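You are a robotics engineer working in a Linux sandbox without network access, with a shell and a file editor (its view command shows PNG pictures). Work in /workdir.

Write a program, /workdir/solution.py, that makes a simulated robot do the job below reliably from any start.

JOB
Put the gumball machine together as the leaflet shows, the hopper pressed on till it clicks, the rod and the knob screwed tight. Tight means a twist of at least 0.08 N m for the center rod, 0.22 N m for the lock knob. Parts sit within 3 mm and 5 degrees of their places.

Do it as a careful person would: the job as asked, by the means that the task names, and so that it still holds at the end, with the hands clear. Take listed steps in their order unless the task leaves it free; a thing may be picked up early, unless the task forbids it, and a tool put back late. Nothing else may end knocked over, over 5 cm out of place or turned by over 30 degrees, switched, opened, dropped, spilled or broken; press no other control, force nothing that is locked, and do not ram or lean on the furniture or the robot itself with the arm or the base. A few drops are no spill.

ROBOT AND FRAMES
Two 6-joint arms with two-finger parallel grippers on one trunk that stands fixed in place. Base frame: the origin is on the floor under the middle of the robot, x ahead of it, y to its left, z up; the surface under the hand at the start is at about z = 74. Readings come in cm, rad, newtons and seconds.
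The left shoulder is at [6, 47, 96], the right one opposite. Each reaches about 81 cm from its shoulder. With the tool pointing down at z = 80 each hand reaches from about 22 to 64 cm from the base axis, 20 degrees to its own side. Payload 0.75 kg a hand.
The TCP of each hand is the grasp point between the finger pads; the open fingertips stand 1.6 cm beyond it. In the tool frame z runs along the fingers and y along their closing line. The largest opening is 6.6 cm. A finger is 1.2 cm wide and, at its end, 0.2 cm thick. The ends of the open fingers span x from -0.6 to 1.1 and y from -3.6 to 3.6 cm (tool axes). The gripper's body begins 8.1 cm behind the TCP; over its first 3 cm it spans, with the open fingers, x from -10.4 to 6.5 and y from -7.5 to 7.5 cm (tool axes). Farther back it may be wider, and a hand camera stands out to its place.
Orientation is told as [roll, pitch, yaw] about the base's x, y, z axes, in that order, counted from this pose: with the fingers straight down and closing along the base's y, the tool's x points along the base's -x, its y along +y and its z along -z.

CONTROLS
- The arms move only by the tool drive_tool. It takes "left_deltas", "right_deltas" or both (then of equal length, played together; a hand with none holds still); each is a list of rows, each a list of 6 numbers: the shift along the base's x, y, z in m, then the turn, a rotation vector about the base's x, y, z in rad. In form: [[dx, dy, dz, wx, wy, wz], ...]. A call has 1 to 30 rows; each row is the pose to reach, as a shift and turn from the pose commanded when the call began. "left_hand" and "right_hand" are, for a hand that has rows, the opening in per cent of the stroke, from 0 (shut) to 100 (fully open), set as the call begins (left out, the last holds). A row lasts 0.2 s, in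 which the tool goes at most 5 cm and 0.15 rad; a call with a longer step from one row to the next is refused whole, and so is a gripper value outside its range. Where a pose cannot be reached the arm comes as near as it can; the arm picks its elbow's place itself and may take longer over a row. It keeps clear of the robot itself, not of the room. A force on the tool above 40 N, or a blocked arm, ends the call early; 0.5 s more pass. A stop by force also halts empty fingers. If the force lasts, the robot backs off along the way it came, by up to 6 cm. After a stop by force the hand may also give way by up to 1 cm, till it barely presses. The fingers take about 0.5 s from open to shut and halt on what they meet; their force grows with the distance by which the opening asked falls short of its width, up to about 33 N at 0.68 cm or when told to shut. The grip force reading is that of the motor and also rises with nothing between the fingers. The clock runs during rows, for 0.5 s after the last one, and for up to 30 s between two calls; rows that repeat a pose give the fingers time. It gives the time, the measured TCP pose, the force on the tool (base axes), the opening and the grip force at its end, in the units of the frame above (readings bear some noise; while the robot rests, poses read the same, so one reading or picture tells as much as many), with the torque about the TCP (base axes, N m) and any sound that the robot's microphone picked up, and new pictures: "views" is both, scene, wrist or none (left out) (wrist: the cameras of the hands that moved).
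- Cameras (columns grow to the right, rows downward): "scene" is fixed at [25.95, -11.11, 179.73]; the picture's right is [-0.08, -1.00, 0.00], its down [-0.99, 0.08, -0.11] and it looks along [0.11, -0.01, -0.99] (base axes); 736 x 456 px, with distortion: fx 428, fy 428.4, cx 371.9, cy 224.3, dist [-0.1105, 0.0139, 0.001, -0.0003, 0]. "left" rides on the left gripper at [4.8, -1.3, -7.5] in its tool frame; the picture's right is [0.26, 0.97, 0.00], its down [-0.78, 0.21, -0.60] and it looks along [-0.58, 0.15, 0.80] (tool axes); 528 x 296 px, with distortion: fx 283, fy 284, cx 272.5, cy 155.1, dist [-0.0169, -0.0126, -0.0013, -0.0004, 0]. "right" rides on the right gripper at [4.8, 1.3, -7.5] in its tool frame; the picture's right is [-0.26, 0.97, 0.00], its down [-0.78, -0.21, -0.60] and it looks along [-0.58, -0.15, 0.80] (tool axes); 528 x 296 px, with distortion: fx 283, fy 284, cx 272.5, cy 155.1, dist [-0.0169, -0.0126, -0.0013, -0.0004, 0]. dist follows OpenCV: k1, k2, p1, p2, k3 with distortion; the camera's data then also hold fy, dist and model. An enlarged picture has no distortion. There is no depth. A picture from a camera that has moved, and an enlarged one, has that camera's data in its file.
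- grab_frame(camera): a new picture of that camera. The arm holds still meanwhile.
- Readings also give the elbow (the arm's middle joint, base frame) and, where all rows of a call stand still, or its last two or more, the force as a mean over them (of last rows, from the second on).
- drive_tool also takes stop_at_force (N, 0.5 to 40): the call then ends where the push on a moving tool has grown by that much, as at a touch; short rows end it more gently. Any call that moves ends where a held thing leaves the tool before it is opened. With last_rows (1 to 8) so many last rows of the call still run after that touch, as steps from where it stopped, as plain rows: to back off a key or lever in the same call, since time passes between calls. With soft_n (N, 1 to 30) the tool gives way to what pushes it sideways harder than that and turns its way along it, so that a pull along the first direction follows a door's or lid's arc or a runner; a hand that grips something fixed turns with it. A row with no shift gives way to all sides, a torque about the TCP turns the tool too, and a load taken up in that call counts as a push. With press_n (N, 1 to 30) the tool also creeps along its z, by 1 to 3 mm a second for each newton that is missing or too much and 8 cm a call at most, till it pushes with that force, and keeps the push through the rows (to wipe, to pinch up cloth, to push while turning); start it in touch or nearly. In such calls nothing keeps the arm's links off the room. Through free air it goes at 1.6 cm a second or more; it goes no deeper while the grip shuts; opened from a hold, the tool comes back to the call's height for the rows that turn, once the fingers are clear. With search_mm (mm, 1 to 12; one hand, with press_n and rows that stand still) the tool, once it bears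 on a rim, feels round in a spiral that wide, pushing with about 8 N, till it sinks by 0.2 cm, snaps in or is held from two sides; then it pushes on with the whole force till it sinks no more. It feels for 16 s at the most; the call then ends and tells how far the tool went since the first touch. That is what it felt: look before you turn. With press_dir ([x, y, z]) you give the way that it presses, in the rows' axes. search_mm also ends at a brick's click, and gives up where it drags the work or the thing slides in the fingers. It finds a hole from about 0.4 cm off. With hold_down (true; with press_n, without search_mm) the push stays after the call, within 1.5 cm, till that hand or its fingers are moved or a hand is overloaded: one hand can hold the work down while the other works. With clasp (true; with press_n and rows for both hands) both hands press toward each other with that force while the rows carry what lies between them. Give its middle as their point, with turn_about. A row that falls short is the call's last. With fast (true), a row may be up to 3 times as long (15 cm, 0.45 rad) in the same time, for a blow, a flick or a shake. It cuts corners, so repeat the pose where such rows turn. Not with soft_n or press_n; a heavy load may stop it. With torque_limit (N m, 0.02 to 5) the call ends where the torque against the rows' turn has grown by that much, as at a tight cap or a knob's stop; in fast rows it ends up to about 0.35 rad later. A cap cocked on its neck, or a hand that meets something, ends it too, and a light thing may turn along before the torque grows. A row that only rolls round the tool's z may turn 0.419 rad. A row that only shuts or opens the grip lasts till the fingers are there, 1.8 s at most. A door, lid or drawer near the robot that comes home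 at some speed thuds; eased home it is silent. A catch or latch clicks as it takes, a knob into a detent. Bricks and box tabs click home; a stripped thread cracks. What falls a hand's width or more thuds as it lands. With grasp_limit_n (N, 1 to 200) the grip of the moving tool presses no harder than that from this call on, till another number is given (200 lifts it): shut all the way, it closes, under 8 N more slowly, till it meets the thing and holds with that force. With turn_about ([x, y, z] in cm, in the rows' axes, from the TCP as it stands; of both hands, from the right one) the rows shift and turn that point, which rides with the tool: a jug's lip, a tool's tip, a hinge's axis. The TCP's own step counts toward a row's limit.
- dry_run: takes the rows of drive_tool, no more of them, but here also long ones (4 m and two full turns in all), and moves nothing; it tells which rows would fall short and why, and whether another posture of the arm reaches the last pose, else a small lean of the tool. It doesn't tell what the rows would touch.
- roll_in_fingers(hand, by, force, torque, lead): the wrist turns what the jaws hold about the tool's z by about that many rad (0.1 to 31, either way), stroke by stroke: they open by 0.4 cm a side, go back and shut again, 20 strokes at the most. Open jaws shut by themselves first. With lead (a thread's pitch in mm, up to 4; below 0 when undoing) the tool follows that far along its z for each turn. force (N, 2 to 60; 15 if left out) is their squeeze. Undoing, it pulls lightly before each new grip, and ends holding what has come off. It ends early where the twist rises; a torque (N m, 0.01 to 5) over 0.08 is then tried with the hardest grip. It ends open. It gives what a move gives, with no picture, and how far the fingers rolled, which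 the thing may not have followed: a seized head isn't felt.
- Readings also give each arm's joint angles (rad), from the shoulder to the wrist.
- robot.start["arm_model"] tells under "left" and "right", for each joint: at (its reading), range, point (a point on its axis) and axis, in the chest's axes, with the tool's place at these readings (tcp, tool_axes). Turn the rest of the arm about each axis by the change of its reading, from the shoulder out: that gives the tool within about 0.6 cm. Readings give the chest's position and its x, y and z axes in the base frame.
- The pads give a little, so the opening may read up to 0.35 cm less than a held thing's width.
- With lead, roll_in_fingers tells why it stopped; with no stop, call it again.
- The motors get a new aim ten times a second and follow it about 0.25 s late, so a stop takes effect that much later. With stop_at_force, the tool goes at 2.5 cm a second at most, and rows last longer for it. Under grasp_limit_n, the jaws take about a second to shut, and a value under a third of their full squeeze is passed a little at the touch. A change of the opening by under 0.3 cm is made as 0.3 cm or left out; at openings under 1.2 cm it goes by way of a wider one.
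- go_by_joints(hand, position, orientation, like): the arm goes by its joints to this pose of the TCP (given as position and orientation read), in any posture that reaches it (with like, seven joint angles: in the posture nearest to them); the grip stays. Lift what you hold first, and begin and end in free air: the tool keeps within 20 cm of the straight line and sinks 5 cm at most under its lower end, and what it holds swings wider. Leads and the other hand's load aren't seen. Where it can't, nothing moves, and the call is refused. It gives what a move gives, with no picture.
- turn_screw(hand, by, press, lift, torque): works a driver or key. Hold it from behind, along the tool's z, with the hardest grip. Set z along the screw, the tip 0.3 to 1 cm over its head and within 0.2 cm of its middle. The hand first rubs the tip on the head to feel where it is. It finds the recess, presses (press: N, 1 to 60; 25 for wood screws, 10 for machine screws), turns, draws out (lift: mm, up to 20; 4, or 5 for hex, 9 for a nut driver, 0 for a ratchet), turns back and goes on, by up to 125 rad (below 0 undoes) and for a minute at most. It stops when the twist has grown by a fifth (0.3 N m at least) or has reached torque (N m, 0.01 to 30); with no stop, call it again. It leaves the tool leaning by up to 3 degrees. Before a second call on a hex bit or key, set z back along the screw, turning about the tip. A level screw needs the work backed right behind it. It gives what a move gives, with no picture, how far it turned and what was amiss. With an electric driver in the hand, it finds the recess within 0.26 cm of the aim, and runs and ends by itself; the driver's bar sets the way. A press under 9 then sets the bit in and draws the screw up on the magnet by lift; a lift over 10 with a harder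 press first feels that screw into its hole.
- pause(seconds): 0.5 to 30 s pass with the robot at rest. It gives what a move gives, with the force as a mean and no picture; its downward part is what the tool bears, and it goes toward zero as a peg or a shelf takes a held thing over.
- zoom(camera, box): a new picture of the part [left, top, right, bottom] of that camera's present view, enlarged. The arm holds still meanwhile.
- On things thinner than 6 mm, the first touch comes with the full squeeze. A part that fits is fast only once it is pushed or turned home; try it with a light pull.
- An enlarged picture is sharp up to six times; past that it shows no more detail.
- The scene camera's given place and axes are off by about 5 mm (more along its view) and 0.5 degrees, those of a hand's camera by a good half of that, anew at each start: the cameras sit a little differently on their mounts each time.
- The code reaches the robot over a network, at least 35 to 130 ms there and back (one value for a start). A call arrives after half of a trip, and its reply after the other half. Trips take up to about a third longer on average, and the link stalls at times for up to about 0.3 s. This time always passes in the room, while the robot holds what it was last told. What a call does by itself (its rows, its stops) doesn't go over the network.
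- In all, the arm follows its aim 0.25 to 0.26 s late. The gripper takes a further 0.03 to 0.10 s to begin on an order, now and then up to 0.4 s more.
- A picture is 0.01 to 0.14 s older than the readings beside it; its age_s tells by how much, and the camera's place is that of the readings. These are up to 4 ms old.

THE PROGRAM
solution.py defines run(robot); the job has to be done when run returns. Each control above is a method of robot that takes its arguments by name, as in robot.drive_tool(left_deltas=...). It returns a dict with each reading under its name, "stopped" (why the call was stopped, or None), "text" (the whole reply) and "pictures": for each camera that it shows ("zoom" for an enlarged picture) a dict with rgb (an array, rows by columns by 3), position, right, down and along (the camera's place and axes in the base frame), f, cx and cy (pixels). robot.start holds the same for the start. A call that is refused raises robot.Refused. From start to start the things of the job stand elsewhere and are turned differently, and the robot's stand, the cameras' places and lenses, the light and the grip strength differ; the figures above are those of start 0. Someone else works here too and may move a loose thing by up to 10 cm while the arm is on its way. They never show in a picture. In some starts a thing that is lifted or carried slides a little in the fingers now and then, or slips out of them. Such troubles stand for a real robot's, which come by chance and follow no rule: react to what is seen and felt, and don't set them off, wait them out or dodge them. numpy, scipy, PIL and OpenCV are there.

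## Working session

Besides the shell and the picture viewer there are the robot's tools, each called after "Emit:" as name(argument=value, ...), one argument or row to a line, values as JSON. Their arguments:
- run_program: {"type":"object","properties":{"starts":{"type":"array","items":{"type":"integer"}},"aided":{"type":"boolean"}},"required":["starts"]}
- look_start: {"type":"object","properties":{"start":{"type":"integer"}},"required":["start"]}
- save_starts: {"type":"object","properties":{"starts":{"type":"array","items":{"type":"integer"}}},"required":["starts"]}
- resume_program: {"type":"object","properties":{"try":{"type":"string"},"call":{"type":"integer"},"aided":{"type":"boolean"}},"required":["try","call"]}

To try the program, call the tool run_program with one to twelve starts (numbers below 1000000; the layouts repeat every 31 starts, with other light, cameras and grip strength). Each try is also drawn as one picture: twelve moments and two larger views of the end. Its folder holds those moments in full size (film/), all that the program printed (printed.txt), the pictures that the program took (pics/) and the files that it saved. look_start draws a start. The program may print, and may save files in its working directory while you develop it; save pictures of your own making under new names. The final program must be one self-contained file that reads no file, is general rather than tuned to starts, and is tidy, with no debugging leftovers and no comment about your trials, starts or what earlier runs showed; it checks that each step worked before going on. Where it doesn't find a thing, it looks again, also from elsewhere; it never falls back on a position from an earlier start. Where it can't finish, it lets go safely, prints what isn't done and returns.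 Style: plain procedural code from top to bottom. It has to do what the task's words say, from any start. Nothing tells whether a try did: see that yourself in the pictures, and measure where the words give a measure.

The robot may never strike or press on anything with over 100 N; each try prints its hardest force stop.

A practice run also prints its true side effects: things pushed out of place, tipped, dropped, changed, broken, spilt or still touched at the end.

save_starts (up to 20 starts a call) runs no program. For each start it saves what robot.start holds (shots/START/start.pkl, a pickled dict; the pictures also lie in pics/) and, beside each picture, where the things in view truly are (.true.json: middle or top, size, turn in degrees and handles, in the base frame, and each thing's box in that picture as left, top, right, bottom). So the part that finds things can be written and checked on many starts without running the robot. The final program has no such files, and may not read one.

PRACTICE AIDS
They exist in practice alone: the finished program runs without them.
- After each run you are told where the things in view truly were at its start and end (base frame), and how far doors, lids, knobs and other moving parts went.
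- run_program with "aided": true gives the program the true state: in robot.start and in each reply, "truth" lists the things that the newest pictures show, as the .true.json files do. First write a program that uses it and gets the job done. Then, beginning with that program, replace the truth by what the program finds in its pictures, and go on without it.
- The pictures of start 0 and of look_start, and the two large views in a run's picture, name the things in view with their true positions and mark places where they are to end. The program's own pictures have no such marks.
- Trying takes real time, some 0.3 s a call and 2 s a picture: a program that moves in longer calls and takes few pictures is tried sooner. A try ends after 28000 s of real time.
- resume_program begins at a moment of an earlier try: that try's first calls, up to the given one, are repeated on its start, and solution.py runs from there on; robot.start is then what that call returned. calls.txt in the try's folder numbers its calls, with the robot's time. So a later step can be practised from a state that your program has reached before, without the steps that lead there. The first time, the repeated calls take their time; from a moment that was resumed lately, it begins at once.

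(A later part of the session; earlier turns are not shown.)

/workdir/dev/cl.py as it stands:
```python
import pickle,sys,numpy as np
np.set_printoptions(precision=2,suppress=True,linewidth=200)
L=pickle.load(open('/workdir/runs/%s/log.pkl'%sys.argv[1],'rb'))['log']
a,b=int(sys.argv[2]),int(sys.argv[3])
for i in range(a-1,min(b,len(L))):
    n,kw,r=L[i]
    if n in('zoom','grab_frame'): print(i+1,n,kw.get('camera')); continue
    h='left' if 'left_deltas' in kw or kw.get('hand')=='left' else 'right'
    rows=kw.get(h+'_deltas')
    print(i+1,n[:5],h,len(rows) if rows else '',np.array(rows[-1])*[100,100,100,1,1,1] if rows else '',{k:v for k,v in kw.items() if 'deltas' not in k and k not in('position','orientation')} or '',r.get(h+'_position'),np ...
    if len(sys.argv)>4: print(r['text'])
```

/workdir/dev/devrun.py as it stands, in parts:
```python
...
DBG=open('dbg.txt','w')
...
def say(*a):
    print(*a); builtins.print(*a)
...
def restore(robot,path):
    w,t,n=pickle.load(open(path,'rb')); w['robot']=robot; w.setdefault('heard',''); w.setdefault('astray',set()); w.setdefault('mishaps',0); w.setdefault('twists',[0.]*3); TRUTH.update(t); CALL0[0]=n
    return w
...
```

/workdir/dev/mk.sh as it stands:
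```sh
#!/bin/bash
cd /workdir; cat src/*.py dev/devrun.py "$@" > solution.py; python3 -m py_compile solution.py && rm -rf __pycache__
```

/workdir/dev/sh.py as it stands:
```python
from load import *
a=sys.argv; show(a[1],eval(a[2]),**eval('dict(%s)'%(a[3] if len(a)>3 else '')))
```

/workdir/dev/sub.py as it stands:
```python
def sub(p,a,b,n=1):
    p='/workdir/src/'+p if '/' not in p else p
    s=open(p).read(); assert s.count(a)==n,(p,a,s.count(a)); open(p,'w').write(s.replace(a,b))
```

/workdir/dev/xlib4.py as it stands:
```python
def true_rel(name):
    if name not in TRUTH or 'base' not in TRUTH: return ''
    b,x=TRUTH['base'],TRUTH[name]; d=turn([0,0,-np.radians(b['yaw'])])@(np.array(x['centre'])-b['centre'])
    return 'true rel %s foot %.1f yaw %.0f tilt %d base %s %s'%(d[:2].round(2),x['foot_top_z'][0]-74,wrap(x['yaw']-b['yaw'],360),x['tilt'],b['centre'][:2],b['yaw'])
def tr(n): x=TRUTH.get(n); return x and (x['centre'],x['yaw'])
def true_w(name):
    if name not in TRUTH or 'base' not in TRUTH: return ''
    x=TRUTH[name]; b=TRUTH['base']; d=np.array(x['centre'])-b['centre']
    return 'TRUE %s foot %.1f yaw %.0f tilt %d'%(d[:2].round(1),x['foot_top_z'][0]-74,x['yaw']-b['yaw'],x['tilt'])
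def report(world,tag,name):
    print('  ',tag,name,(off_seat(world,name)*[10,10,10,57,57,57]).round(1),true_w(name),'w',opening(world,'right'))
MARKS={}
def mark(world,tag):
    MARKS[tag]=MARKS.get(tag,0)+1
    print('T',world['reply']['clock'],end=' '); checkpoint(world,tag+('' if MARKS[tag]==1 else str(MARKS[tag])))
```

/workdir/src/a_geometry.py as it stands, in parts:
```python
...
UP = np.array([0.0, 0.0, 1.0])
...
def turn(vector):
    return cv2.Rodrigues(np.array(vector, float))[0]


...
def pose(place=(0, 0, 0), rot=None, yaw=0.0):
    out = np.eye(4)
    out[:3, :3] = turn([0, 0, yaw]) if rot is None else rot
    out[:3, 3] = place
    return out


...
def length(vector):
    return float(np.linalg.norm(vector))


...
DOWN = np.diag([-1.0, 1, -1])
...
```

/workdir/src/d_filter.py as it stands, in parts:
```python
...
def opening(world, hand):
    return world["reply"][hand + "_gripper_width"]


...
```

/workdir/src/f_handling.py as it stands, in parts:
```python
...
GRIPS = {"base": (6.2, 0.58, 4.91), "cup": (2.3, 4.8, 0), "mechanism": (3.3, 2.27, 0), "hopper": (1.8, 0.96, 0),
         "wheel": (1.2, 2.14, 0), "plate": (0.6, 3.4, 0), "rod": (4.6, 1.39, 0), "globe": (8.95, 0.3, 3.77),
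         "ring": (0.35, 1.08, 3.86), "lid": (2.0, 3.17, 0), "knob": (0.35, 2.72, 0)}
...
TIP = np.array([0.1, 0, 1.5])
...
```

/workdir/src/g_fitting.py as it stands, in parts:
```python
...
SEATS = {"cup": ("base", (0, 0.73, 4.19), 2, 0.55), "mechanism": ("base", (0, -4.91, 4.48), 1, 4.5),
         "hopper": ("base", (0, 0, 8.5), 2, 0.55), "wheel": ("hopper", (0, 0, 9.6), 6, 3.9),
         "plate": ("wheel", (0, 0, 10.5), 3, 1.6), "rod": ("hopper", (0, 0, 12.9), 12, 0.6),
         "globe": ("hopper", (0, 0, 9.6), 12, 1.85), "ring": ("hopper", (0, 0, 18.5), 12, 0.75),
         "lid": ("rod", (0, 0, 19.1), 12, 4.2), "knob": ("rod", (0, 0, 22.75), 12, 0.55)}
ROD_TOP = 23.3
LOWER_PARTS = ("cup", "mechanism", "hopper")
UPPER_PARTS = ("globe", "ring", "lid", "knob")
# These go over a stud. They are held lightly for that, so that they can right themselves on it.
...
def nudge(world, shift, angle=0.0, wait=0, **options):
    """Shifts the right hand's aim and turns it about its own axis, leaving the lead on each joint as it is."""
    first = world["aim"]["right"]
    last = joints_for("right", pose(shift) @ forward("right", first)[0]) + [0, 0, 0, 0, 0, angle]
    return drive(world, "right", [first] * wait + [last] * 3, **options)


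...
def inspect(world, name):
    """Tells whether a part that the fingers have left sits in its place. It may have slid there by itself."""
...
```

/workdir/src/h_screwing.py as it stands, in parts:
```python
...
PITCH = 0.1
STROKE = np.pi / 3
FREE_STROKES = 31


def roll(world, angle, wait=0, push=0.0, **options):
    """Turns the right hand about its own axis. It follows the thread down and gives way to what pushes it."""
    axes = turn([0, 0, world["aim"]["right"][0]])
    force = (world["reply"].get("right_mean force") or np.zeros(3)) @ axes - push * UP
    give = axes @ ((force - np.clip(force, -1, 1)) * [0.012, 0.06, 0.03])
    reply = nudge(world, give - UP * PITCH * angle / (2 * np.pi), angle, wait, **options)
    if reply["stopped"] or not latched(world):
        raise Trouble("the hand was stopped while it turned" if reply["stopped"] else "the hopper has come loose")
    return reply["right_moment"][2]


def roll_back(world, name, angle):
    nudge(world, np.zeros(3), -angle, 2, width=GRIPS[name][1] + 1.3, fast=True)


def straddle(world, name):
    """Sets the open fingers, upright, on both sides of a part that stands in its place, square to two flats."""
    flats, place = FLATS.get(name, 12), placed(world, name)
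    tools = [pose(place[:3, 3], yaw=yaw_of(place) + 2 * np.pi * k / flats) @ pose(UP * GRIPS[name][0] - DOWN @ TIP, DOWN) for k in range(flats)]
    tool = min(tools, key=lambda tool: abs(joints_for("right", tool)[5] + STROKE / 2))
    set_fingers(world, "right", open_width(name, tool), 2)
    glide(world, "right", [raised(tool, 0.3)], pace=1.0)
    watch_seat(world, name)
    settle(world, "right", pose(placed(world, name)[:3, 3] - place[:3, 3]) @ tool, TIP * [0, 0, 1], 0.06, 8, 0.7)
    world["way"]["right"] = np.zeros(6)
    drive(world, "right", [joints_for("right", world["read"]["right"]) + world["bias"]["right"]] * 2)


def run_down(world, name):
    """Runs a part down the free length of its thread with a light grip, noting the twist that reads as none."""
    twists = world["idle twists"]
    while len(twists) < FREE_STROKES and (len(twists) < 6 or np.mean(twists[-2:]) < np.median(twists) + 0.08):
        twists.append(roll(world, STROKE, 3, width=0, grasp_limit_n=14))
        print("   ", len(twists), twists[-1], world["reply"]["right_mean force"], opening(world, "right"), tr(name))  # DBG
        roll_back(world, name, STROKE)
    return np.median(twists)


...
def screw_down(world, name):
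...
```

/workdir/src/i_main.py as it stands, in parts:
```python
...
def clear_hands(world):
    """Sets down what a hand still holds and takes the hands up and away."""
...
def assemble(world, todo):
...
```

```bash
cd /workdir; grep -E "relay|slide|fetch|CHECK" runs/068_start42/dbg.txt | head; ls runs/068_start42/pics | sed -n 95,112p | tr '\n' ' '; dev/py dev/sh.py 068_start42 "[179,175,180,182]" "gamma=.8,cols=2"; grep -n "heard: pop" -A175 runs/068_start37/dbg.txt | grep -v " obs" | cut -c1-190 | head -50;  dev/py dev/cl.py 068_start37 709 715; dev/py dev/cl.py 068_start36 1044 1057
```

```text
CHECKPOINT cup 35
   relay cup 2.9 right [27.25 -3.25] 10
   relay mechanism 2.7 left [34.75  0.5 ] 0
   slide left [ -7.98 -30.68   0.01] 10 36
   slide right [-0.42 -5.47  0.09] 11 0
   fetch cup 1.2 0
CHECKPOINT cup_held 158
CHECKPOINT cup_in 187
CHECKPOINT mechanism 191
   fetch mechanism 0.6 0
143_zoom.json 143_zoom.png 146_zoom.json 146_zoom.png 147_zoom.json 147_zoom.png 149_zoom.json 149_zoom.png 153_zoom.json 153_zoom.png 169_zoom.json 169_zoom.png 170_zoom.json 170_zoom.png 173_zoom.json 173_zoom.png 174_zoom.json 174_zoom.png 950:   #714 drive_tool: heard: pop
951-rod: the hopper has come loose; trying again
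952-T 1200.5
953-CHECKPOINT rod2 714
990-   inspected rod [ 0.4  0.1 -1.1 -0.2 -0.2  0.1] TRUE [-0.3  0. ] foot 12.6 yaw 30 tilt 0 w 6.6
1005-    press [-0.1, -0.2, 5.2] ([40.5, -12.9, 85.1], 85.0)
1006-    press [-0.2, -0.8, 11.9] ([40.5, -12.9, 85.1], 85.0)
1007-    press [-1.0, -0.3, 16.0] ([40.5, -12.9, 85.1], 85.0)
1008-    press [-1.5, -1.5, 17.8] ([40.5, -12.9, 85.1], 85.0)
1009-    press [-1.3, -0.7, 20.3] ([40.5, -12.9, 85.1], 85.0)
1010-    press [-1.6, -2.2, 24.1] ([40.5, -12.9, 85.1], 85.0)
1011-    press [-0.5, 0.2, 23.6] ([40.5, -12.9, 85.1], 85.0)
1012-    press [-0.4, 0.8, 23.9] ([40.5, -12.9, 85.1], 85.0)
1013-    press [0.4, 0.8, 24.2] ([40.5, -12.9, 85.1], 85.0)
1014-    press [-1.1, 0.6, 24.2] ([40.5, -12.9, 85.0], 85.0)
1015-rod: the hopper doesn't click; trying again
1016-T 1269.1
1017-CHECKPOINT rod3 757
1054-   inspected rod [ 0.5 -0.3 -1.3  0.5 -0.   1.1] TRUE [ 0.  -0.1] foot 12.8 yaw 30 tilt 0 w 6.6
1069-    press [1.2, 0.5, 5.7] ([40.5, -12.9, 85.1], 86.0)
1070-    press [2.1, 2.4, 11.2] ([40.5, -12.9, 85.1], 86.0)
1071-    press [2.1, 1.4, 14.0] ([40.5, -12.9, 85.1], 86.0)
1072-    press [0.3, 1.3, 17.1] ([40.5, -12.9, 85.1], 86.0)
1073-    press [-0.2, 0.2, 20.4] ([40.5, -12.9, 85.1], 86.0)
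1074-    press [-0.4, 0.0, 23.0] ([40.5, -12.9, 85.1], 86.0)
1075-    press [-0.2, 0.3, 24.7] ([40.5, -12.9, 85.1], 86.0)
1076-    press [-0.3, 1.6, 23.6] ([40.5, -12.9, 85.1], 86.0)
1077-    press [0.5, 0.6, 24.3] ([40.5, -12.9, 85.1], 86.0)
1078-    press [1.0, 1.3, 23.1] ([40.5, -12.9, 85.0], 86.0)
1079-rod: the hopper doesn't click; trying again
1080-T 1337.4
1081-CHECKPOINT rod4 799
1118-   inspected rod [ 0.5 -0.1 -1.3  0.9 -0.   1.8] TRUE [-0.2  0. ] foot 12.8 yaw 31 tilt 0 w 6.6
709 drive right 7 [ 0.    0.    0.    0.   -0.03  1.05] {'fast': True, 'right_hand': 40.75757575757576} [40.56, -12.83, 93.2] [ 0.77  0.5   0.    1.29  0.02  1.37 -0.75] [0. 0. 0.]  
710 drive right 13 [ 0.   -0.   -0.02 -0.    0.03 -1.05] {'grasp_limit_n': 14, 'right_hand': 0.0} [40.84, -12.99, 93.23] [0.77 0.5  0.   1.29 0.01 1.36 0.29] [ 2. -1.  1.]  
711 drive right 7 [ 0.   -0.    0.    0.   -0.03  1.05] {'fast': True, 'right_hand': 40.75757575757576} [40.5, -12.73, 93.2] [ 0.78  0.5   0.    1.29  0.02  1.37 -0.75] [-2. -2. -1.]  
712 drive right 13 [-0.   -0.   -0.02 -0.    0.03 -1.05] {'grasp_limit_n': 14, 'right_hand': 0.0} [40.89, -12.99, 93.2] [0.77 0.5  0.   1.29 0.01 1.36 0.28] [4. 0. 2.]  
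713 drive right 7 [ 0.    0.    0.    0.   -0.03  1.05] {'fast': True, 'right_hand': 40.75757575757576} [40.49, -12.7, 93.12] [ 0.78  0.5   0.    1.29  0.02  1.36 -0.75] [-1.  0. -1.]  
714 drive right 13 [ 0.   -0.   -0.02 -0.    0.03 -1.05] {'grasp_limit_n': 14, 'right_hand': 0.0} [40.66, -12.91, 93.06] [0.77 0.5  0.   1.29 0.02 1.36 0.29] [ 0. -1. -0.] pop 
715 drive left 22 [ 7.16 61.95 15.52 -0.02  0.78  0.78]  [29.04, 56.77, 106.03] [-0.41 -0.34  0.    1.92  0.02  1.59 -0.  ] [-2. -0. -2.]  
1044 drive right 13 [-0.04  0.2   0.49 -0.18  0.12  1.04]  [36.69, -9.74, 98.94] [ 0.9   0.44  0.    1.19 -0.04  1.5  -0.51] [-3. -4. -1.]  
1045 zoom right
1046 zoom left
1047 drive right 8 [ 0.21 -0.31 -0.9  -0.01 -0.    0.  ]  [36.99, -10.01, 98.29] [ 0.89  0.44  0.    1.21 -0.04  1.49 -0.52] [-1. -1.  0.]  
1048 drive right 8 [-0.09  0.14  0.18  0.    0.   -0.  ]  [36.85, -9.76, 98.46] [ 0.89  0.44  0.    1.2  -0.04  1.49 -0.51] [-1. -1.  0.]  
1049 drive right 8 [ 0.02 -0.04  0.01 -0.   -0.    0.  ]  [36.89, -9.86, 98.22] [ 0.89  0.44  0.    1.21 -0.04  1.49 -0.51] [0. 2. 2.]  
1050 drive right 8 [ 0.    0.    0.13  0.    0.   -0.  ]  [36.94, -9.78, 98.67] [ 0.89  0.44  0.    1.19 -0.04  1.5  -0.51] [0. 0. 2.]  
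1051 drive right 8 [-0.02 -0.03 -0.09 -0.    0.   -0.  ]  [36.76, -9.76, 98.31] [ 0.9   0.44  0.    1.2  -0.04  1.49 -0.5 ] [1. 2. 1.]  
1052 drive right 8 [ 0.07 -0.05  0.09  0.    0.    0.  ]  [36.89, -9.91, 98.39] [ 0.89  0.44  0.    1.2  -0.04  1.49 -0.52] [1. 1. 2.]  
1053 drive right 8 [ 0.    0.03  0.05  0.   -0.   -0.  ]  [36.92, -9.88, 98.7] [ 0.89  0.44  0.    1.2  -0.04  1.49 -0.51] [ 0. -0.  1.]  
1054 drive right 8 [-0.01  0.02 -0.11 -0.    0.    0.  ]  [37.05, -9.82, 98.55] [ 0.89  0.44  0.    1.2  -0.04  1.49 -0.52] [0. 1. 2.]  
1055 drive right 2 [-0.1   0.21  0.95  0.02 -0.01  0.  ]  [37.0, -9.86, 98.54] [ 0.89  0.44  0.    1.2  -0.04  1.49 -0.52] [-2. -2. -2.]  
1056 drive right 13 [ 0.   -0.   -0.02  0.06  0.01 -1.05] {'grasp_limit_n': 14, 'right_hand': 0.0} [36.99, -9.81, 98.67] [ 0.89  0.44  0.    1.19 -0.04  1.5   0.53] [ 0. -0.  0.] pop 
1057 drive left 19 [ 8.26 55.33  2.37  0.11  0.65  1.18]  [29.68, 58.31, 106.04] [-0.43 -0.31  0.    1.89 -0.02  1.57 -0.  ] [-2. -1. -2.]  
```

View /tmp/a.png

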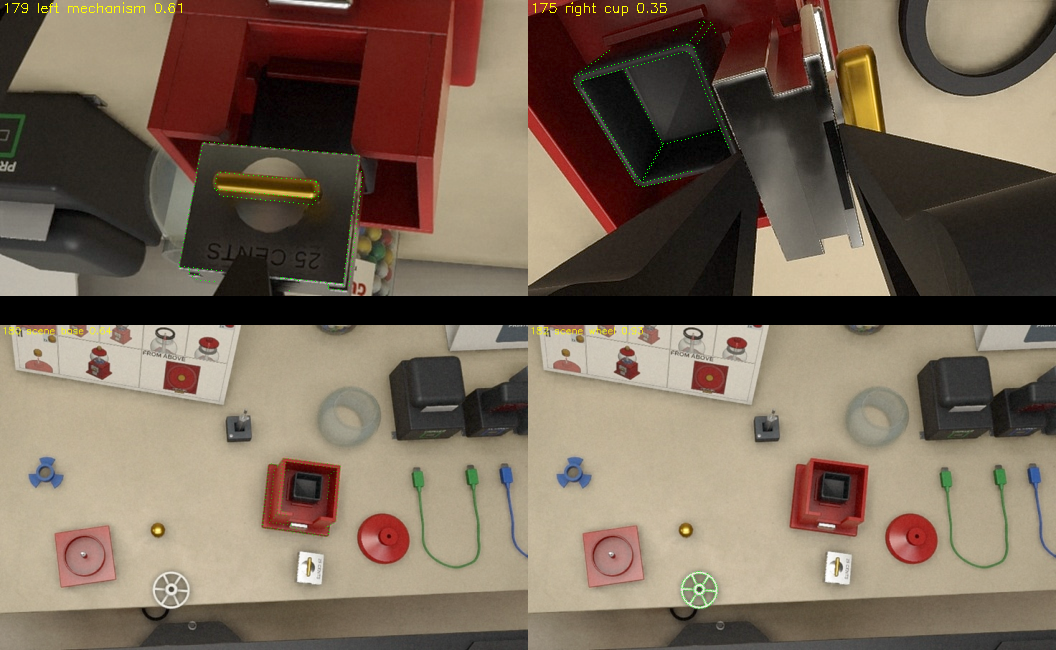

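```bash
cd /workdir; cat > /tmp/e.py <<'E'
from sub import sub
sub('h_screwing.py','''def roll(world, angle, wait=0, push=0.0, **options):
    """Turns the right hand about its own axis. It follows the thread down and gives way to what pushes it."""
    axes = turn([0, 0, world["aim"]["right"][0]])
    force = (world["reply"].get("right_mean force") or np.zeros(3)) @ axes - push * UP
    give = axes @ ((force - np.clip(force, -1, 1)) * [0.012, 0.06, 0.03])
    reply = nudge(world, give - UP * PITCH * angle / (2 * np.pi), angle, wait, **options)
''','''def give_way(world, push=0.0):
    """The shift that takes the right hand away from what pushes it, all but this upward push."""
    axes = turn([0, 0, world["aim"]["right"][0]])
    force = (world["reply"].get("right_mean force") or np.zeros(3)) @ axes - push * UP
    return axes @ ((force - np.clip(force, -1, 1)) * [0.012, 0.06, 0.03])


def roll(world, angle, wait=0, push=0.0, **options):
    """Turns the right hand about its own axis. It follows the thread down and gives way to what pushes it."""
    reply = nudge(world, give_way(world, push) - UP * PITCH * angle / (2 * np.pi), angle, wait, **options)
''')
sub('h_screwing.py','''    nudge(world, np.zeros(3), -angle, 2, width=GRIPS[name][1] + 1.3, fast=True)''','''    nudge(world, give_way(world) * [1, 1, 0], -angle, 2, width=GRIPS[name][1] + 1.3, fast=True)''')
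sub('h_screwing.py','''def straddle(world, name):''','''def straddle(world, name, height):''')
sub('h_screwing.py','''pose(UP * GRIPS[name][0] - DOWN @ TIP, DOWN)''','''pose(UP * height - DOWN @ TIP, DOWN)''')
sub('h_screwing.py','''    straddle(world, name)
    idle''','''    straddle(world, name, GRIPS[name][0])
    idle''')
sub('g_fitting.py','''    straddle(world, name)
''','''    straddle(world, name, ROD_SHOULDER + 0.4 if name == "rod" else GRIPS[name][0])
''')
sub('g_fitting.py','''ROD_TOP = 23.3
''','''ROD_TOP = 23.3
ROD_SHOULDER = 7.0
''')
sub('h_screwing.py','''        twists.append(roll(world, STROKE, 3, width=0, grasp_limit_n=14))
''','''        twists.append(roll(world, STROKE, WAIT, width=0, grasp_limit_n=LIGHT))
''')
sub('h_screwing.py','''FREE_STROKES = 31
''','''FREE_STROKES = 31
LIGHT = 6
WAIT = 5
''')
sub('h_screwing.py','''opening(world, "right"), tr(name))  # DBG
        roll_back''','''opening(world, "right"), world["reply"]["right_position"], tr(name))  # DBG
        roll_back''')
E
dev/py /tmp/e.py; grep CHECK runs/068_start37/dbg.txt | grep rod; grep CHECK runs/068_start36/dbg.txt | grep knob; cat > dev/x21.py <<'E'
import glob
def find_cp(robot,pattern):
    c=robot.start['clock']
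    for f in glob.glob(pattern):
        w=pickle.load(open(f,'rb'))[0]
        if abs(w['reply']['clock']-c)<3 and length(np.array(w['reply']['right_position'])-robot.start['right_position'])<.3: return f
    raise Exception('no cp')
def main(robot):
    f=find_cp(robot,'/workdir/runs/068_start*/cp_*_in.pkl'); name=f.split('cp_')[1].split('_')[0]
    world=restore(robot,f); inspect(world,name)
    screw_down(world,name); say(world['heard'][-20:])
E
dev/mk.sh dev/xlib4.py dev/x21.py; grep -n "not found: ring" -B3 -A3 runs/068_start42/dbg.txt | grep -v "tried\| obs" | head -20; grep -E "relay|fetch" runs/068_start42/dbg.txt | tail -3
```

```text
CHECKPOINT rod 607
CHECKPOINT rod_held 630
CHECKPOINT rod_in 662
CHECKPOINT rod2 714
CHECKPOINT rod3 757
CHECKPOINT rod4 799
CHECKPOINT rod5 842
CHECKPOINT rod6 880
CHECKPOINT knob 961
CHECKPOINT knob_held 1012
CHECKPOINT knob_in 1038
CHECKPOINT knob2 1056
CHECKPOINT knob_run 1160
280:mechanism: not found: ring; trying again
281-T 511.6
282-CHECKPOINT mechanism3 294
--
307:mechanism: not found: ring; trying again
308-T 555.2
309-CHECKPOINT mechanism4 328
--
335:mechanism: not found: ring; trying again
336-T 599.1
337-CHECKPOINT mechanism5 363
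--
362:mechanism: not found: ring; trying again
363-T 643.0
364-CHECKPOINT mechanism6 397
--
418:Stopped: not found: ring. Not done: mechanism, hopper, wheel, plate, rod, globe, ring, lid, knob.
419-cpu 95 calls 471
   fetch cup 1.2 0
   fetch mechanism 0.6 0
   relay mechanism 45.5 right [ 46.   -35.75] 90
```

Emit:
resume_program(
  try="068_start37",
  call=662,
  aided=true,
)

```text
start 37: the program ran to its end; ended at 1390 s after 131 calls; force stops 0; side effects: none; picture: runs/069_start37/film.png
truly, at the start (base frame, cm): machine base middle [45.9, -8.7, 78.5], turned 84.0 degrees; coin cup middle [30.1, -0.3, 75.9], turned -167.0 degrees; coin mechanism middle [30.3, 16.8, 76.2], turned -58.0 degrees; candy wheel middle [55.4, 8.0, 75.2], turned 154.0 degrees; brush plate middle [61.0, 21.1, 74.8], turned 149.0 degrees; globe middle [60.3, -33.1, 78.8], turned 0.0 degrees; sealing ring middle [28.6, -32.6, 74.6], turned 146.0 degrees; machine lid middle [44.4, -35.3, 75.5], turned 75.0 degrees; hopper middle [43.2, 20.4, 76.5], turned -165.0 degrees; center rod middle [58.3, -17.5, 79.9], turned 90.0 degrees; lock knob middle [38.3, 7.3, 75.0], turned 91.0 degrees; green tray middle [51.6, 54.5, 75.4], turned -90.0 degrees; green plug middle [46.7, -51.3, 74.6], turned -90.0 degrees; price flag middle [68.8, 49.0, 78.8], turned -90.0 degrees
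truly, at the end (base frame, cm): machine base middle [40.6, -12.9, 78.5], turned 86.0 degrees; coin mechanism middle [45.7, -13.4, 80.6], turned 86.0 degrees; candy wheel middle [40.6, -13.0, 84.9], turned 87.0 degrees; brush plate middle [41.0, -13.0, 85.3], turned 84.0 degrees; globe middle [60.3, -33.1, 78.8], turned 0.0 degrees; sealing ring middle [28.6, -32.6, 74.6], turned 146.0 degrees; machine lid middle [44.4, -35.3, 75.5], turned 75.0 degrees; hopper middle [40.6, -12.9, 85.0], turned 86.0 degrees; center rod middle [40.6, -12.9, 91.8], turned 116.0 degrees; lock knob middle [38.3, 7.3, 75.0], turned 91.0 degrees; gumball machine leaflet middle [80.3, -3.9, 87.3], turned -89.0 degrees; green plug middle [46.7, -51.3, 74.6], turned -90.0 degrees
snap
```

```bash
cd /workdir; grep -v " obs" runs/069_start37/dbg.txt | cut -c1-150
```

```text
   inspected rod [-0.1  0.   0.9 -0.1 -0.  -0.1] TRUE [0. 0.] foot 12.9 yaw 30 tilt 0 w 2.45
    1 0.09 [1.9, -2.02, -0.01] 1.36 [40.83, -13.04, 93.49] ([40.5, -12.9, 92.4], 56.0)
    2 0.08 [1.64, -2.03, -0.22] 1.36 [40.91, -12.99, 93.49] ([40.5, -12.9, 92.4], -4.0)
    3 0.04 [2.81, -0.39, 0.23] 1.36 [40.93, -12.97, 93.47] ([40.5, -12.9, 92.4], -64.0)
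    4 0.04 [0.34, -1.6, 0.24] 1.36 [40.84, -13.01, 93.4] ([40.5, -12.9, 92.4], -124.0)
    5 0.05 [1.09, 0.22, 0.0] 1.36 [40.82, -13.02, 93.39] ([40.5, -12.9, 92.3], 176.0)
    6 0.03 [2.18, 0.96, 0.13] 1.36 [40.83, -13.04, 93.4] ([40.5, -12.9, 92.3], 116.0)
    7 0.01 [0.69, -0.12, 0.11] 1.36 [40.86, -13.03, 93.37] ([40.5, -12.9, 92.3], 56.0)
    8 0.07 [0.64, -0.96, 0.35] 1.36 [40.85, -13.04, 93.35] ([40.5, -12.9, 92.3], -4.0)
    9 0.01 [0.21, -0.24, 0.3] 1.36 [40.81, -13.05, 93.32] ([40.5, -12.9, 92.3], -64.0)
    10 0.04 [-0.62, -2.15, 3.21] 1.36 [40.81, -13.05, 93.39] ([40.5, -12.9, 92.3], -123.0)
    11 0.04 [0.52, -0.04, 0.07] 1.36 [40.8, -13.05, 93.26] ([40.5, -12.9, 92.2], 176.0)
    12 0.02 [0.09, -0.78, -0.08] 1.36 [40.83, -13.04, 93.28] ([40.5, -12.9, 92.2], 115.0)
    13 0.02 [0.57, -0.36, -0.06] 1.36 [40.78, -13.08, 93.21] ([40.5, -12.9, 92.2], 56.0)
    14 -0.02 [0.1, -0.84, 0.19] 1.36 [40.78, -13.04, 93.2] ([40.5, -12.9, 92.2], -4.0)
    15 0.02 [1.37, 0.18, 1.95] 1.36 [40.82, -13.04, 93.23] ([40.5, -12.9, 92.2], -64.0)
    16 0.05 [-0.46, -1.59, 1.32] 1.36 [40.84, -13.03, 93.24] ([40.5, -12.9, 92.2], -124.0)
    17 0.05 [0.84, -0.46, 3.31] 1.36 [40.88, -13.01, 93.22] ([40.5, -12.9, 92.1], 176.0)
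    18 0.01 [1.1, 0.1, -0.16] 1.36 [40.79, -13.07, 93.11] ([40.5, -12.9, 92.1], 116.0)
    19 0.04 [0.07, -0.86, 0.42] 1.36 [40.79, -13.05, 93.09] ([40.5, -12.9, 92.1], 56.0)
    20 -0.01 [-0.1, -1.35, 0.28] 1.36 [40.8, -13.07, 93.12] ([40.5, -12.9, 92.1], -4.0)
    21 0.02 [-0.3, -1.43, 0.2] 1.36 [40.76, -13.05, 93.12] ([40.5, -12.9, 92.1], -64.0)
    22 0.05 [1.17, -0.01, 2.26] 1.36 [40.84, -13.03, 93.09] ([40.5, -12.9, 92.1], -124.0)
    23 0.02 [-1.32, -2.2, 0.65] 1.36 [40.74, -13.07, 93.07] ([40.6, -12.9, 92.0], 176.0)
    24 0.02 [-1.3, -1.67, -0.24] 1.36 [40.67, -13.11, 92.92] ([40.5, -12.9, 92.0], 116.0)
    25 0.02 [-0.01, -1.06, -0.11] 1.36 [40.67, -13.09, 92.91] ([40.5, -12.9, 92.0], 57.0)
    26 -0.01 [-0.03, -0.58, 4.52] 1.36 [40.7, -13.1, 93.0] ([40.6, -12.9, 92.0], -3.0)
    27 0.07 [0.03, 0.37, -0.34] 1.36 [40.76, -13.07, 92.98] ([40.5, -12.9, 92.0], -64.0)
    28 0.01 [0.4, 0.22, 1.49] 1.36 [40.76, -13.07, 92.95] ([40.6, -12.9, 92.0], -124.0)
    29 0.06 [-1.16, -1.56, 1.93] 1.36 [40.67, -13.08, 92.96] ([40.6, -12.9, 91.9], 176.0)
    30 0.04 [1.68, 1.17, 1.06] 1.36 [40.77, -13.07, 92.95] ([40.5, -12.9, 91.9], 116.0)
    31 0.01 [-1.72, -1.95, -0.06] 1.36 [40.68, -13.06, 92.95] ([40.6, -12.9, 91.9], 56.0)
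T 1299.9
CHECKPOINT rod_run 741
    0 -0.02 [1.01, 0.96, 3.1] 1.33 ([40.6, -12.9, 91.9], 36.0) ([40.6, -12.9, 78.5], 86.0)
    0 -0.02 [-0.13, 0.1, 0.1] 1.33 ([40.6, -12.9, 91.9], 16.0) ([40.6, -12.9, 78.5], 86.0)
    0 -0.02 [0.15, 0.01, -0.13] 1.33 ([40.6, -12.9, 91.9], -4.0) ([40.6, -12.9, 78.5], 86.0)
    0 -0.03 [2.36, 1.85, 5.1] 1.33 ([40.6, -12.9, 91.9], -24.0) ([40.6, -12.9, 78.5], 86.0)
    0 0.02 [-0.09, -0.48, -3.74] 1.33 ([40.6, -12.9, 91.9], -44.0) ([40.6, -12.9, 78.5], 86.0)
    0 0.0 [-0.76, -1.05, -0.32] 1.33 ([40.5, -12.9, 91.9], -64.0) ([40.6, -12.9, 78.5], 86.0)
    0 -0.01 [0.78, 0.23, -0.36] 1.33 ([40.6, -12.9, 91.9], -84.0) ([40.6, -12.9, 78.5], 86.0)
    0 -0.01 [0.8, 0.32, 2.05] 1.33 ([40.6, -12.9, 91.9], -104.0) ([40.6, -12.9, 78.5], 86.0)
    0 -0.03 [-0.69, -0.99, -0.22] 1.33 ([40.6, -12.9, 91.9], -124.0) ([40.6, -12.9, 78.5], 86.0)
    0 -0.01 [2.16, 1.76, 4.94] 1.33 ([40.6, -12.9, 91.8], -144.0) ([40.6, -12.9, 78.5], 86.0)
    0 -0.02 [1.55, 0.8, -0.02] 1.33 ([40.5, -12.9, 91.8], -164.0) ([40.6, -12.9, 78.5], 86.0)
    0 -0.03 [0.48, -0.73, 0.24] 1.33 ([40.5, -12.9, 91.8], 176.0) ([40.6, -12.9, 78.5], 86.0)
    0 0.02 [0.9, 1.04, -1.97] 1.33 ([40.5, -12.9, 91.8], 156.0) ([40.5, -12.9, 78.5], 86.0)
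    0 0.0 [0.81, 1.1, -2.32] 1.33 ([40.5, -12.9, 91.8], 136.0) ([40.5, -12.9, 78.5], 86.0)
    0 0.14 [0.19, -0.76, -0.21] 1.33 ([40.5, -12.9, 91.8], 118.0) ([40.5, -12.9, 78.5], 86.0)
    flats [1.36, 1.4, 1.49, 1.52, 1.52, 1.46] -3
    0 0.125 [0.67, 1.04, 5.62] 1.27 ([40.6, -12.9, 91.8], 116.0) ([40.6, -12.9, 78.5], 86.0)
    0 0.35 [1.22, 1.52, 7.52] 1.3 ([40.6, -12.9, 91.8], 115.0) ([40.6, -12.9, 78.5], 86.0)
snap
cpu 2 calls 131
```

Emit:
resume_program(
  try="068_start36",
  call=1038,
  aided=true,
)

```text
start 36: the program ran to its end; ended at 2080 s after 168 calls; force stops 0; side effects: none; picture: runs/070_start36/film.png
truly, at the start (base frame, cm): machine base middle [44.3, 11.4, 78.5], turned 168.0 degrees; coin cup middle [31.2, 12.6, 75.9], turned 19.0 degrees; coin mechanism middle [31.0, 23.3, 76.2], turned -103.0 degrees; candy wheel middle [63.2, 2.3, 75.2], turned 122.0 degrees; brush plate middle [66.4, 26.6, 74.8], turned -68.0 degrees; globe middle [48.7, -18.7, 78.8], turned -72.0 degrees; sealing ring middle [32.0, -6.8, 74.6], turned 12.0 degrees; machine lid middle [32.9, -24.7, 75.5], turned -75.0 degrees; hopper middle [43.8, 29.7, 76.5], turned 33.0 degrees; center rod middle [58.3, -7.5, 79.9], turned 90.0 degrees; lock knob middle [57.6, 20.2, 75.0], turned -109.0 degrees; green tray middle [51.5, 64.5, 75.4], turned -90.0 degrees
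truly, at the end (base frame, cm): machine base middle [36.8, -10.2, 78.5], turned 170.0 degrees; coin mechanism middle [37.7, -5.2, 80.7], turned 170.0 degrees; candy wheel middle [36.9, -10.3, 84.9], turned 49.0 degrees; brush plate middle [37.0, -10.0, 85.3], turned 168.0 degrees; globe middle [36.8, -10.3, 88.4], turned -81.0 degrees; sealing ring middle [36.9, -10.4, 93.1], turned -124.0 degrees; machine lid middle [36.8, -10.3, 94.6], turned 5.0 degrees; hopper middle [36.8, -10.2, 85.0], turned -10.0 degrees; center rod middle [36.8, -10.2, 91.8], turned 49.0 degrees; lock knob middle [36.8, -10.2, 97.2], turned 173.0 degrees; green plug middle [46.8, -41.3, 74.6], turned -90.0 degrees; green lead middle [36.1, -46.5, 74.3]
snap
```

```bash
cd /workdir; grep -v " obs" runs/070_start36/dbg.txt | cut -c1-110; grep -l crack runs/*/dbg.txt; cat > dev/x22.py <<'E'
import glob
def find_cp(robot,pattern):
    c=robot.start['clock']
    for f in glob.glob(pattern):
        w=pickle.load(open(f,'rb'))[0]
        if abs(w['reply']['clock']-c)<3 and length(np.array(w['reply']['right_position'])-robot.start['right_position'])<.3 and f.count('_')==2: return f
    raise Exception('no cp')
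def main(robot):
    f=find_cp(robot,'/workdir/runs/%s_start*/cp_*.pkl'%RUN); name=f.split('cp_')[1][:-4].rstrip('0123456789')
    world=restore(robot,f); names=list(SEATS); k=names.index(name)
    assemble(world,names[k:k+COUNT]); clear_hands(world); say(world['heard'][-20:])
E
echo "RUN,COUNT='068',1" > /tmp/cfg.py; dev/mk.sh dev/xlib4.py dev/x22.py /tmp/cfg.py
```

```text
   inspected knob [-0.1  0.1  0.2 -0.1  0.1 -0. ] TRUE [0. 0.] foot 22.8 yaw -316 tilt 0 w 3.79
    1 0.02 [-0.32, -2.23, 0.14] 2.69 [36.96, -9.87, 98.44] ([36.8, -10.2, 97.8], 155.0)
    2 0.05 [1.07, -1.38, -0.14] 2.67 [36.98, -9.86, 98.4] ([36.8, -10.2, 97.8], 96.0)
    3 0.02 [0.79, -1.7, 0.12] 2.69 [36.96, -9.88, 98.42] ([36.8, -10.2, 97.8], 36.0)
    4 0.05 [1.06, -0.67, 0.27] 2.69 [36.98, -9.85, 98.42] ([36.8, -10.2, 97.7], -24.0)
    5 0.05 [-0.36, -1.42, 0.2] 2.69 [36.92, -9.87, 98.27] ([36.8, -10.2, 97.7], -83.0)
    6 0.04 [1.19, 0.28, 0.29] 2.69 [37.01, -9.86, 98.36] ([36.8, -10.2, 97.7], -143.0)
    7 0.02 [-0.03, -2.12, 0.68] 2.69 [36.97, -9.86, 98.34] ([36.8, -10.2, 97.7], 157.0)
    8 0.06 [0.66, -0.42, 0.52] 2.69 [36.92, -9.89, 98.41] ([36.8, -10.2, 97.7], 97.0)
    9 0.04 [-0.75, -2.54, 0.16] 2.69 [36.9, -9.9, 98.38] ([36.8, -10.2, 97.7], 38.0)
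    10 0.1 [0.16, -0.95, -0.24] 2.7 [36.9, -9.87, 98.4] ([36.8, -10.2, 97.6], -22.0)
    11 0.04 [-0.26, -1.44, 0.36] 2.69 [36.9, -9.88, 98.27] ([36.8, -10.2, 97.6], -82.0)
    12 0.06 [0.14, -0.59, 2.16] 2.7 [36.95, -9.86, 98.33] ([36.8, -10.2, 97.6], -141.0)
    13 0.08 [0.89, -0.37, 0.67] 2.7 [36.89, -9.89, 98.32] ([36.8, -10.2, 97.6], 159.0)
    14 0.05 [0.08, -1.08, 0.2] 2.72 [36.93, -9.89, 98.3] ([36.8, -10.2, 97.6], 98.0)
    15 0.02 [-1.29, -2.75, -0.32] 2.72 [36.91, -9.9, 98.32] ([36.8, -10.2, 97.6], 39.0)
    16 0.05 [1.46, 0.89, 1.0] 2.7 [36.92, -9.86, 98.24] ([36.8, -10.2, 97.5], -21.0)
    17 0.04 [1.67, 0.69, 0.03] 2.7 [36.88, -9.9, 98.2] ([36.8, -10.2, 97.5], -81.0)
    18 0.07 [-0.79, -2.6, -0.49] 2.72 [36.88, -9.9, 98.17] ([36.8, -10.2, 97.5], -140.0)
    19 0.07 [1.41, 0.92, 1.0] 2.72 [36.89, -9.89, 98.15] ([36.8, -10.2, 97.5], 160.0)
    20 0.04 [0.45, -1.42, 0.21] 2.72 [36.86, -9.9, 98.13] ([36.8, -10.2, 97.5], 100.0)
    21 0.05 [1.4, -0.34, 0.42] 2.73 [36.91, -9.92, 98.12] ([36.8, -10.2, 97.5], 41.0)
    22 0.07 [-0.83, -1.64, 0.05] 2.72 [36.86, -9.88, 98.13] ([36.8, -10.2, 97.4], -19.0)
    23 0.04 [1.88, 0.02, 0.04] 2.73 [36.91, -9.88, 98.05] ([36.8, -10.2, 97.4], -79.0)
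    24 0.05 [0.02, -0.45, -0.01] 2.73 [36.89, -9.89, 97.95] ([36.8, -10.2, 97.4], -138.0)
    25 0.03 [1.73, 1.51, 5.78] 2.74 [36.89, -9.88, 98.03] ([36.8, -10.2, 97.4], 163.0)
    26 0.08 [-0.96, -1.8, -0.28] 2.74 [36.87, -9.9, 98.02] ([36.8, -10.2, 97.4], 103.0)
    27 0.05 [-0.39, -1.41, 0.62] 2.74 [36.88, -9.88, 98.03] ([36.8, -10.2, 97.4], 44.0)
    28 0.05 [0.17, -0.18, -0.14] 2.74 [36.87, -9.89, 97.91] ([36.8, -10.2, 97.3], -16.0)
    29 0.04 [-0.45, -0.81, -0.04] 2.74 [36.82, -9.91, 97.88] ([36.8, -10.2, 97.3], -76.0)
    30 0.05 [-0.99, -2.38, 0.23] 2.74 [36.89, -9.89, 97.97] ([36.8, -10.2, 97.3], -135.0)
    31 0.04 [-0.64, -1.34, -0.01] 2.74 [36.92, -9.88, 97.97] ([36.8, -10.2, 97.3], 165.0)
T 1926.2
CHECKPOINT knob_run 1112
    0 0.0 [0.41, -0.14, 0.91] 2.73 ([36.8, -10.2, 97.3], 145.0) ([36.8, -10.2, 78.5], 170.0)
    0 0.01 [0.48, 0.22, 1.46] 2.73 ([36.8, -10.2, 97.3], 126.0) ([36.8, -10.2, 78.5], 170.0)
    0 -0.02 [2.18, 1.34, 3.23] 2.73 ([36.8, -10.2, 97.3], 106.0) ([36.8, -10.2, 78.5], 170.0)
    0 0.02 [1.25, 0.61, 0.12] 2.74 ([36.8, -10.2, 97.3], 86.0) ([36.8, -10.2, 78.5], 170.0)
    0 -0.04 [0.88, 0.83, 0.39] 2.74 ([36.8, -10.2, 97.3], 66.0) ([36.8, -10.2, 78.5], 170.0)
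    0 0.02 [-0.99, -2.19, 0.07] 2.74 ([36.8, -10.2, 97.3], 46.0) ([36.8, -10.2, 78.5], 170.0)
    0 0.02 [2.27, 2.09, 4.94] 2.74 ([36.8, -10.2, 97.2], 27.0) ([36.8, -10.2, 78.5], 170.0)
    0 0.0 [-0.36, -1.37, -6.11] 2.74 ([36.8, -10.3, 97.2], 7.0) ([36.8, -10.2, 78.5], 170.0)
    0 -0.02 [1.05, 0.86, 1.89] 2.74 ([36.8, -10.2, 97.2], -13.0) ([36.8, -10.2, 78.5], 170.0)
    0 -0.01 [0.61, 0.19, 0.56] 2.73 ([36.8, -10.2, 97.2], -33.0) ([36.8, -10.2, 78.5], 170.0)
    0 0.0 [0.0, -1.08, 0.22] 2.73 ([36.8, -10.2, 97.2], -52.0) ([36.8, -10.2, 78.5], 170.0)
    0 0.01 [1.23, 0.27, 0.95] 2.73 ([36.8, -10.2, 97.2], -73.0) ([36.8, -10.2, 78.5], 170.0)
    0 0.01 [-1.1, -1.02, 0.01] 2.74 ([36.8, -10.2, 97.2], -92.0) ([36.8, -10.2, 78.5], 170.0)
    0 0.04 [-0.53, -2.24, -0.74] 2.74 ([36.8, -10.2, 97.2], -112.0) ([36.8, -10.2, 78.5], 170.0)
    0 0.03 [-0.67, -1.39, 0.16] 2.73 ([36.8, -10.2, 97.2], -125.0) ([36.8, -10.2, 78.5], 170.0)
    0 0.12 [2.26, 1.72, 4.74] 2.66 ([36.8, -10.2, 97.2], -134.0) ([36.8, -10.2, 78.5], 170.0)
    flats [2.69, 2.72, 2.74, 2.77, 2.76, 2.74] -2
    0 0.09 [1.04, 0.72, 4.0] 2.63 ([36.8, -10.2, 97.2], -137.0) ([36.8, -10.2, 78.5], 170.0)
    0 0.13 [0.72, 0.72, 2.1] 2.63 ([36.8, -10.2, 97.2], -142.0) ([36.8, -10.2, 78.5], 170.0)
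    0 0.12 [0.88, 0.97, 4.86] 2.63 ([36.8, -10.2, 97.2], -147.0) ([36.8, -10.2, 78.5], 170.0)
    0 0.16 [-0.97, -1.68, 0.07] 2.63 ([36.8, -10.2, 97.2], -152.0) ([36.8, -10.2, 78.5], 170.0)
    0 0.19 [0.91, 0.02, 3.68] 2.63 ([36.8, -10.2, 97.2], -156.0) ([36.8, -10.2, 78.5], 170.0)
    0 0.215 [1.02, 0.09, 3.85] 2.63 ([36.8, -10.2, 97.2], -161.0) ([36.8, -10.2, 78.5], 170.0)
    flats [2.69, 2.72, 2.74, 2.79, 2.77, 2.74] -2
    0 0.185 [-1.3, -1.47, 0.55] 2.63 ([36.8, -10.2, 97.2], -163.0) ([36.8, -10.2, 78.5], 170.0)
    0 0.185 [-0.54, -0.67, 1.02] 2.63 ([36.8, -10.2, 97.2], -168.0) ([36.8, -10.2, 78.5], 170.0)
    0 0.235 [0.03, -0.45, 2.11] 2.63 ([36.8, -10.2, 97.2], -173.0) ([36.8, -10.2, 78.5], 170.0)
    0 0.255 [0.18, -0.19, 4.75] 2.63 ([36.8, -10.2, 97.2], -177.0) ([36.8, -10.2, 78.5], 170.0)
    0 0.28 [0.41, -0.2, 6.43] 2.63 ([36.8, -10.2, 97.2], 178.0) ([36.8, -10.2, 78.5], 170.0)
    0 0.305 [0.13, -0.28, 5.01] 2.63 ([36.8, -10.2, 97.2], 173.0) ([36.8, -10.2, 78.5], 170.0)
snap
cpu 3 calls 168
```

Emit:
resume_program(
  try="068_start37",
  call=714,
  aided=true,
)

```text
start 37: the program ran to its end; ended at 1646 s after 276 calls; force stops 1, the hardest at 42 N; side effects: none; picture: runs/071_start37/film.png
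truly, at the start (base frame, cm): machine base middle [45.9, -8.7, 78.5], turned 84.0 degrees; coin cup middle [30.1, -0.3, 75.9], turned -167.0 degrees; coin mechanism middle [30.3, 16.8, 76.2], turned -58.0 degrees; candy wheel middle [55.4, 8.0, 75.2], turned 154.0 degrees; brush plate middle [61.0, 21.1, 74.8], turned 149.0 degrees; globe middle [60.3, -33.1, 78.8], turned 0.0 degrees; sealing ring middle [28.6, -32.6, 74.6], turned 146.0 degrees; machine lid middle [44.4, -35.3, 75.5], turned 75.0 degrees; hopper middle [43.2, 20.4, 76.5], turned -165.0 degrees; center rod middle [58.3, -17.5, 79.9], turned 90.0 degrees; lock knob middle [38.3, 7.3, 75.0], turned 91.0 degrees; green tray middle [51.6, 54.5, 75.4], turned -90.0 degrees; green plug middle [46.7, -51.3, 74.6], turned -90.0 degrees; price flag middle [68.8, 49.0, 78.8], turned -90.0 degrees
truly, at the end (base frame, cm): machine base middle [40.5, -12.9, 78.5], turned 86.0 degrees; coin cup middle [39.7, -12.9, 80.1], turned -94.0 degrees; candy wheel middle [41.4, -12.7, 85.2], turned 89.0 degrees; brush plate middle [41.4, -12.8, 85.7], turned 84.0 degrees; globe middle [60.3, -33.1, 78.8], turned 0.0 degrees; sealing ring middle [28.6, -32.6, 74.6], turned 146.0 degrees; machine lid middle [44.4, -35.3, 75.5], turned 75.0 degrees; hopper middle [41.4, -12.6, 85.4], turned 86.0 degrees; center rod middle [40.1, -13.4, 92.3], turned 114.0 degrees; lock knob middle [38.3, 7.3, 75.0], turned 91.0 degrees; gumball machine leaflet middle [80.3, -3.9, 87.3], turned -89.0 degrees
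Traceback (most recent call last):
  File "solution.py", line 2099, in run
    try: main(Proxy(robot))
         ~~~~^^^^^^^^^^^^^^
  File "solution.py", line 2141, in main
    assemble(world,names[k:k+COUNT]); clear_hands(world); say(world['heard'][-20:])
    ~~~~~~~~^^^^^^^^^^^^^^^^^^^^^^^^
  File "solution.py", line 2032, in assemble
    install(world, todo[0])
    ~~~~~~~^^^^^^^^^^^^^^^^
  File "solution.py", line 2006, in install
    press_home(world, "lid" if name == "knob" else name)
    ~~~~~~~~~~^^^^^^^^^^^^^^^^^^^^^^^^^^^^^^^^^^^^^^^^^^
  File "solution.py", line 1809, in press_home
    raise Trouble("the hopper doesn't click")
<run_path>.Trouble: the hopper doesn't click
```

```bash
cd /workdir; grep -v " obs" runs/071_start37/dbg.txt | cut -c1-110 | head -24;  tail -8 runs/071_start37/dbg.txt
```

```text
T 1200.5
CHECKPOINT rod 714
   inspected rod [ 0.4  0.1 -1.1 -0.3 -0.1  0.3] TRUE [-0.3  0. ] foot 12.6 yaw 30 tilt 0 w 6.6
    press [-1.1, -1.1, 7.4] ([40.3, -12.9, 85.0], 85.0)
    press [-0.8, -0.8, 12.1] ([40.3, -12.9, 85.0], 85.0)
    press [-0.8, 0.2, 14.5] ([40.3, -12.9, 85.0], 85.0)
    press [-1.5, -1.7, 19.2] ([40.3, -12.9, 85.0], 85.0)
    press [-2.1, -2.2, 20.0] ([40.3, -12.9, 85.0], 85.0)
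    press [0.6, -0.4, 20.7] ([40.3, -12.9, 85.0], 85.0)
    press [-0.2, 0.4, 26.6] ([40.3, -12.9, 85.0], 85.0)
    press [-1.0, -1.2, 30.9] ([40.3, -12.9, 85.0], 85.0)
    press [-1.8, -2.2, 38.3] ([40.3, -12.9, 85.0], 85.0)
   #36 drive_tool: stopped in row 3 (right hand): the force on the tool passed its limit at 42 N (the readings
rod: the hopper doesn't click; trying again
T 1258.5
CHECKPOINT rod2 753
   inspected rod [ 0.2 -0.  -1.3 -2.   0.   1.2] TRUE [-0.3 -0.1] foot 12.8 yaw 30 tilt 3 w 6.6
    press [0.3, -0.2, 0.7] ([40.6, -12.6, 85.7], 86.0)
    press [0.1, -1.7, 12.3] ([40.6, -12.6, 85.6], 86.0)
    press [-1.3, -2.4, 16.1] ([40.6, -12.6, 85.6], 86.0)
    press [0.3, -3.1, 11.9] ([40.7, -11.8, 85.3], 92.0)
    press [-0.2, -4.1, 19.1] ([40.7, -11.8, 85.3], 92.0)
    press [0.8, -3.1, 18.1] ([40.7, -11.8, 85.3], 92.0)
    press [0.7, -2.5, 21.5] ([40.7, -11.8, 85.3], 92.0)
  File "solution.py", line 2006, in install
    press_home(world, "lid" if name == "knob" else name)
    ~~~~~~~~~~^^^^^^^^^^^^^^^^^^^^^^^^^^^^^^^^^^^^^^^^^^
  File "solution.py", line 1809, in press_home
    raise Trouble("the hopper doesn't click")
<run_path>.Trouble: the hopper doesn't click

cpu 26 calls 276
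```

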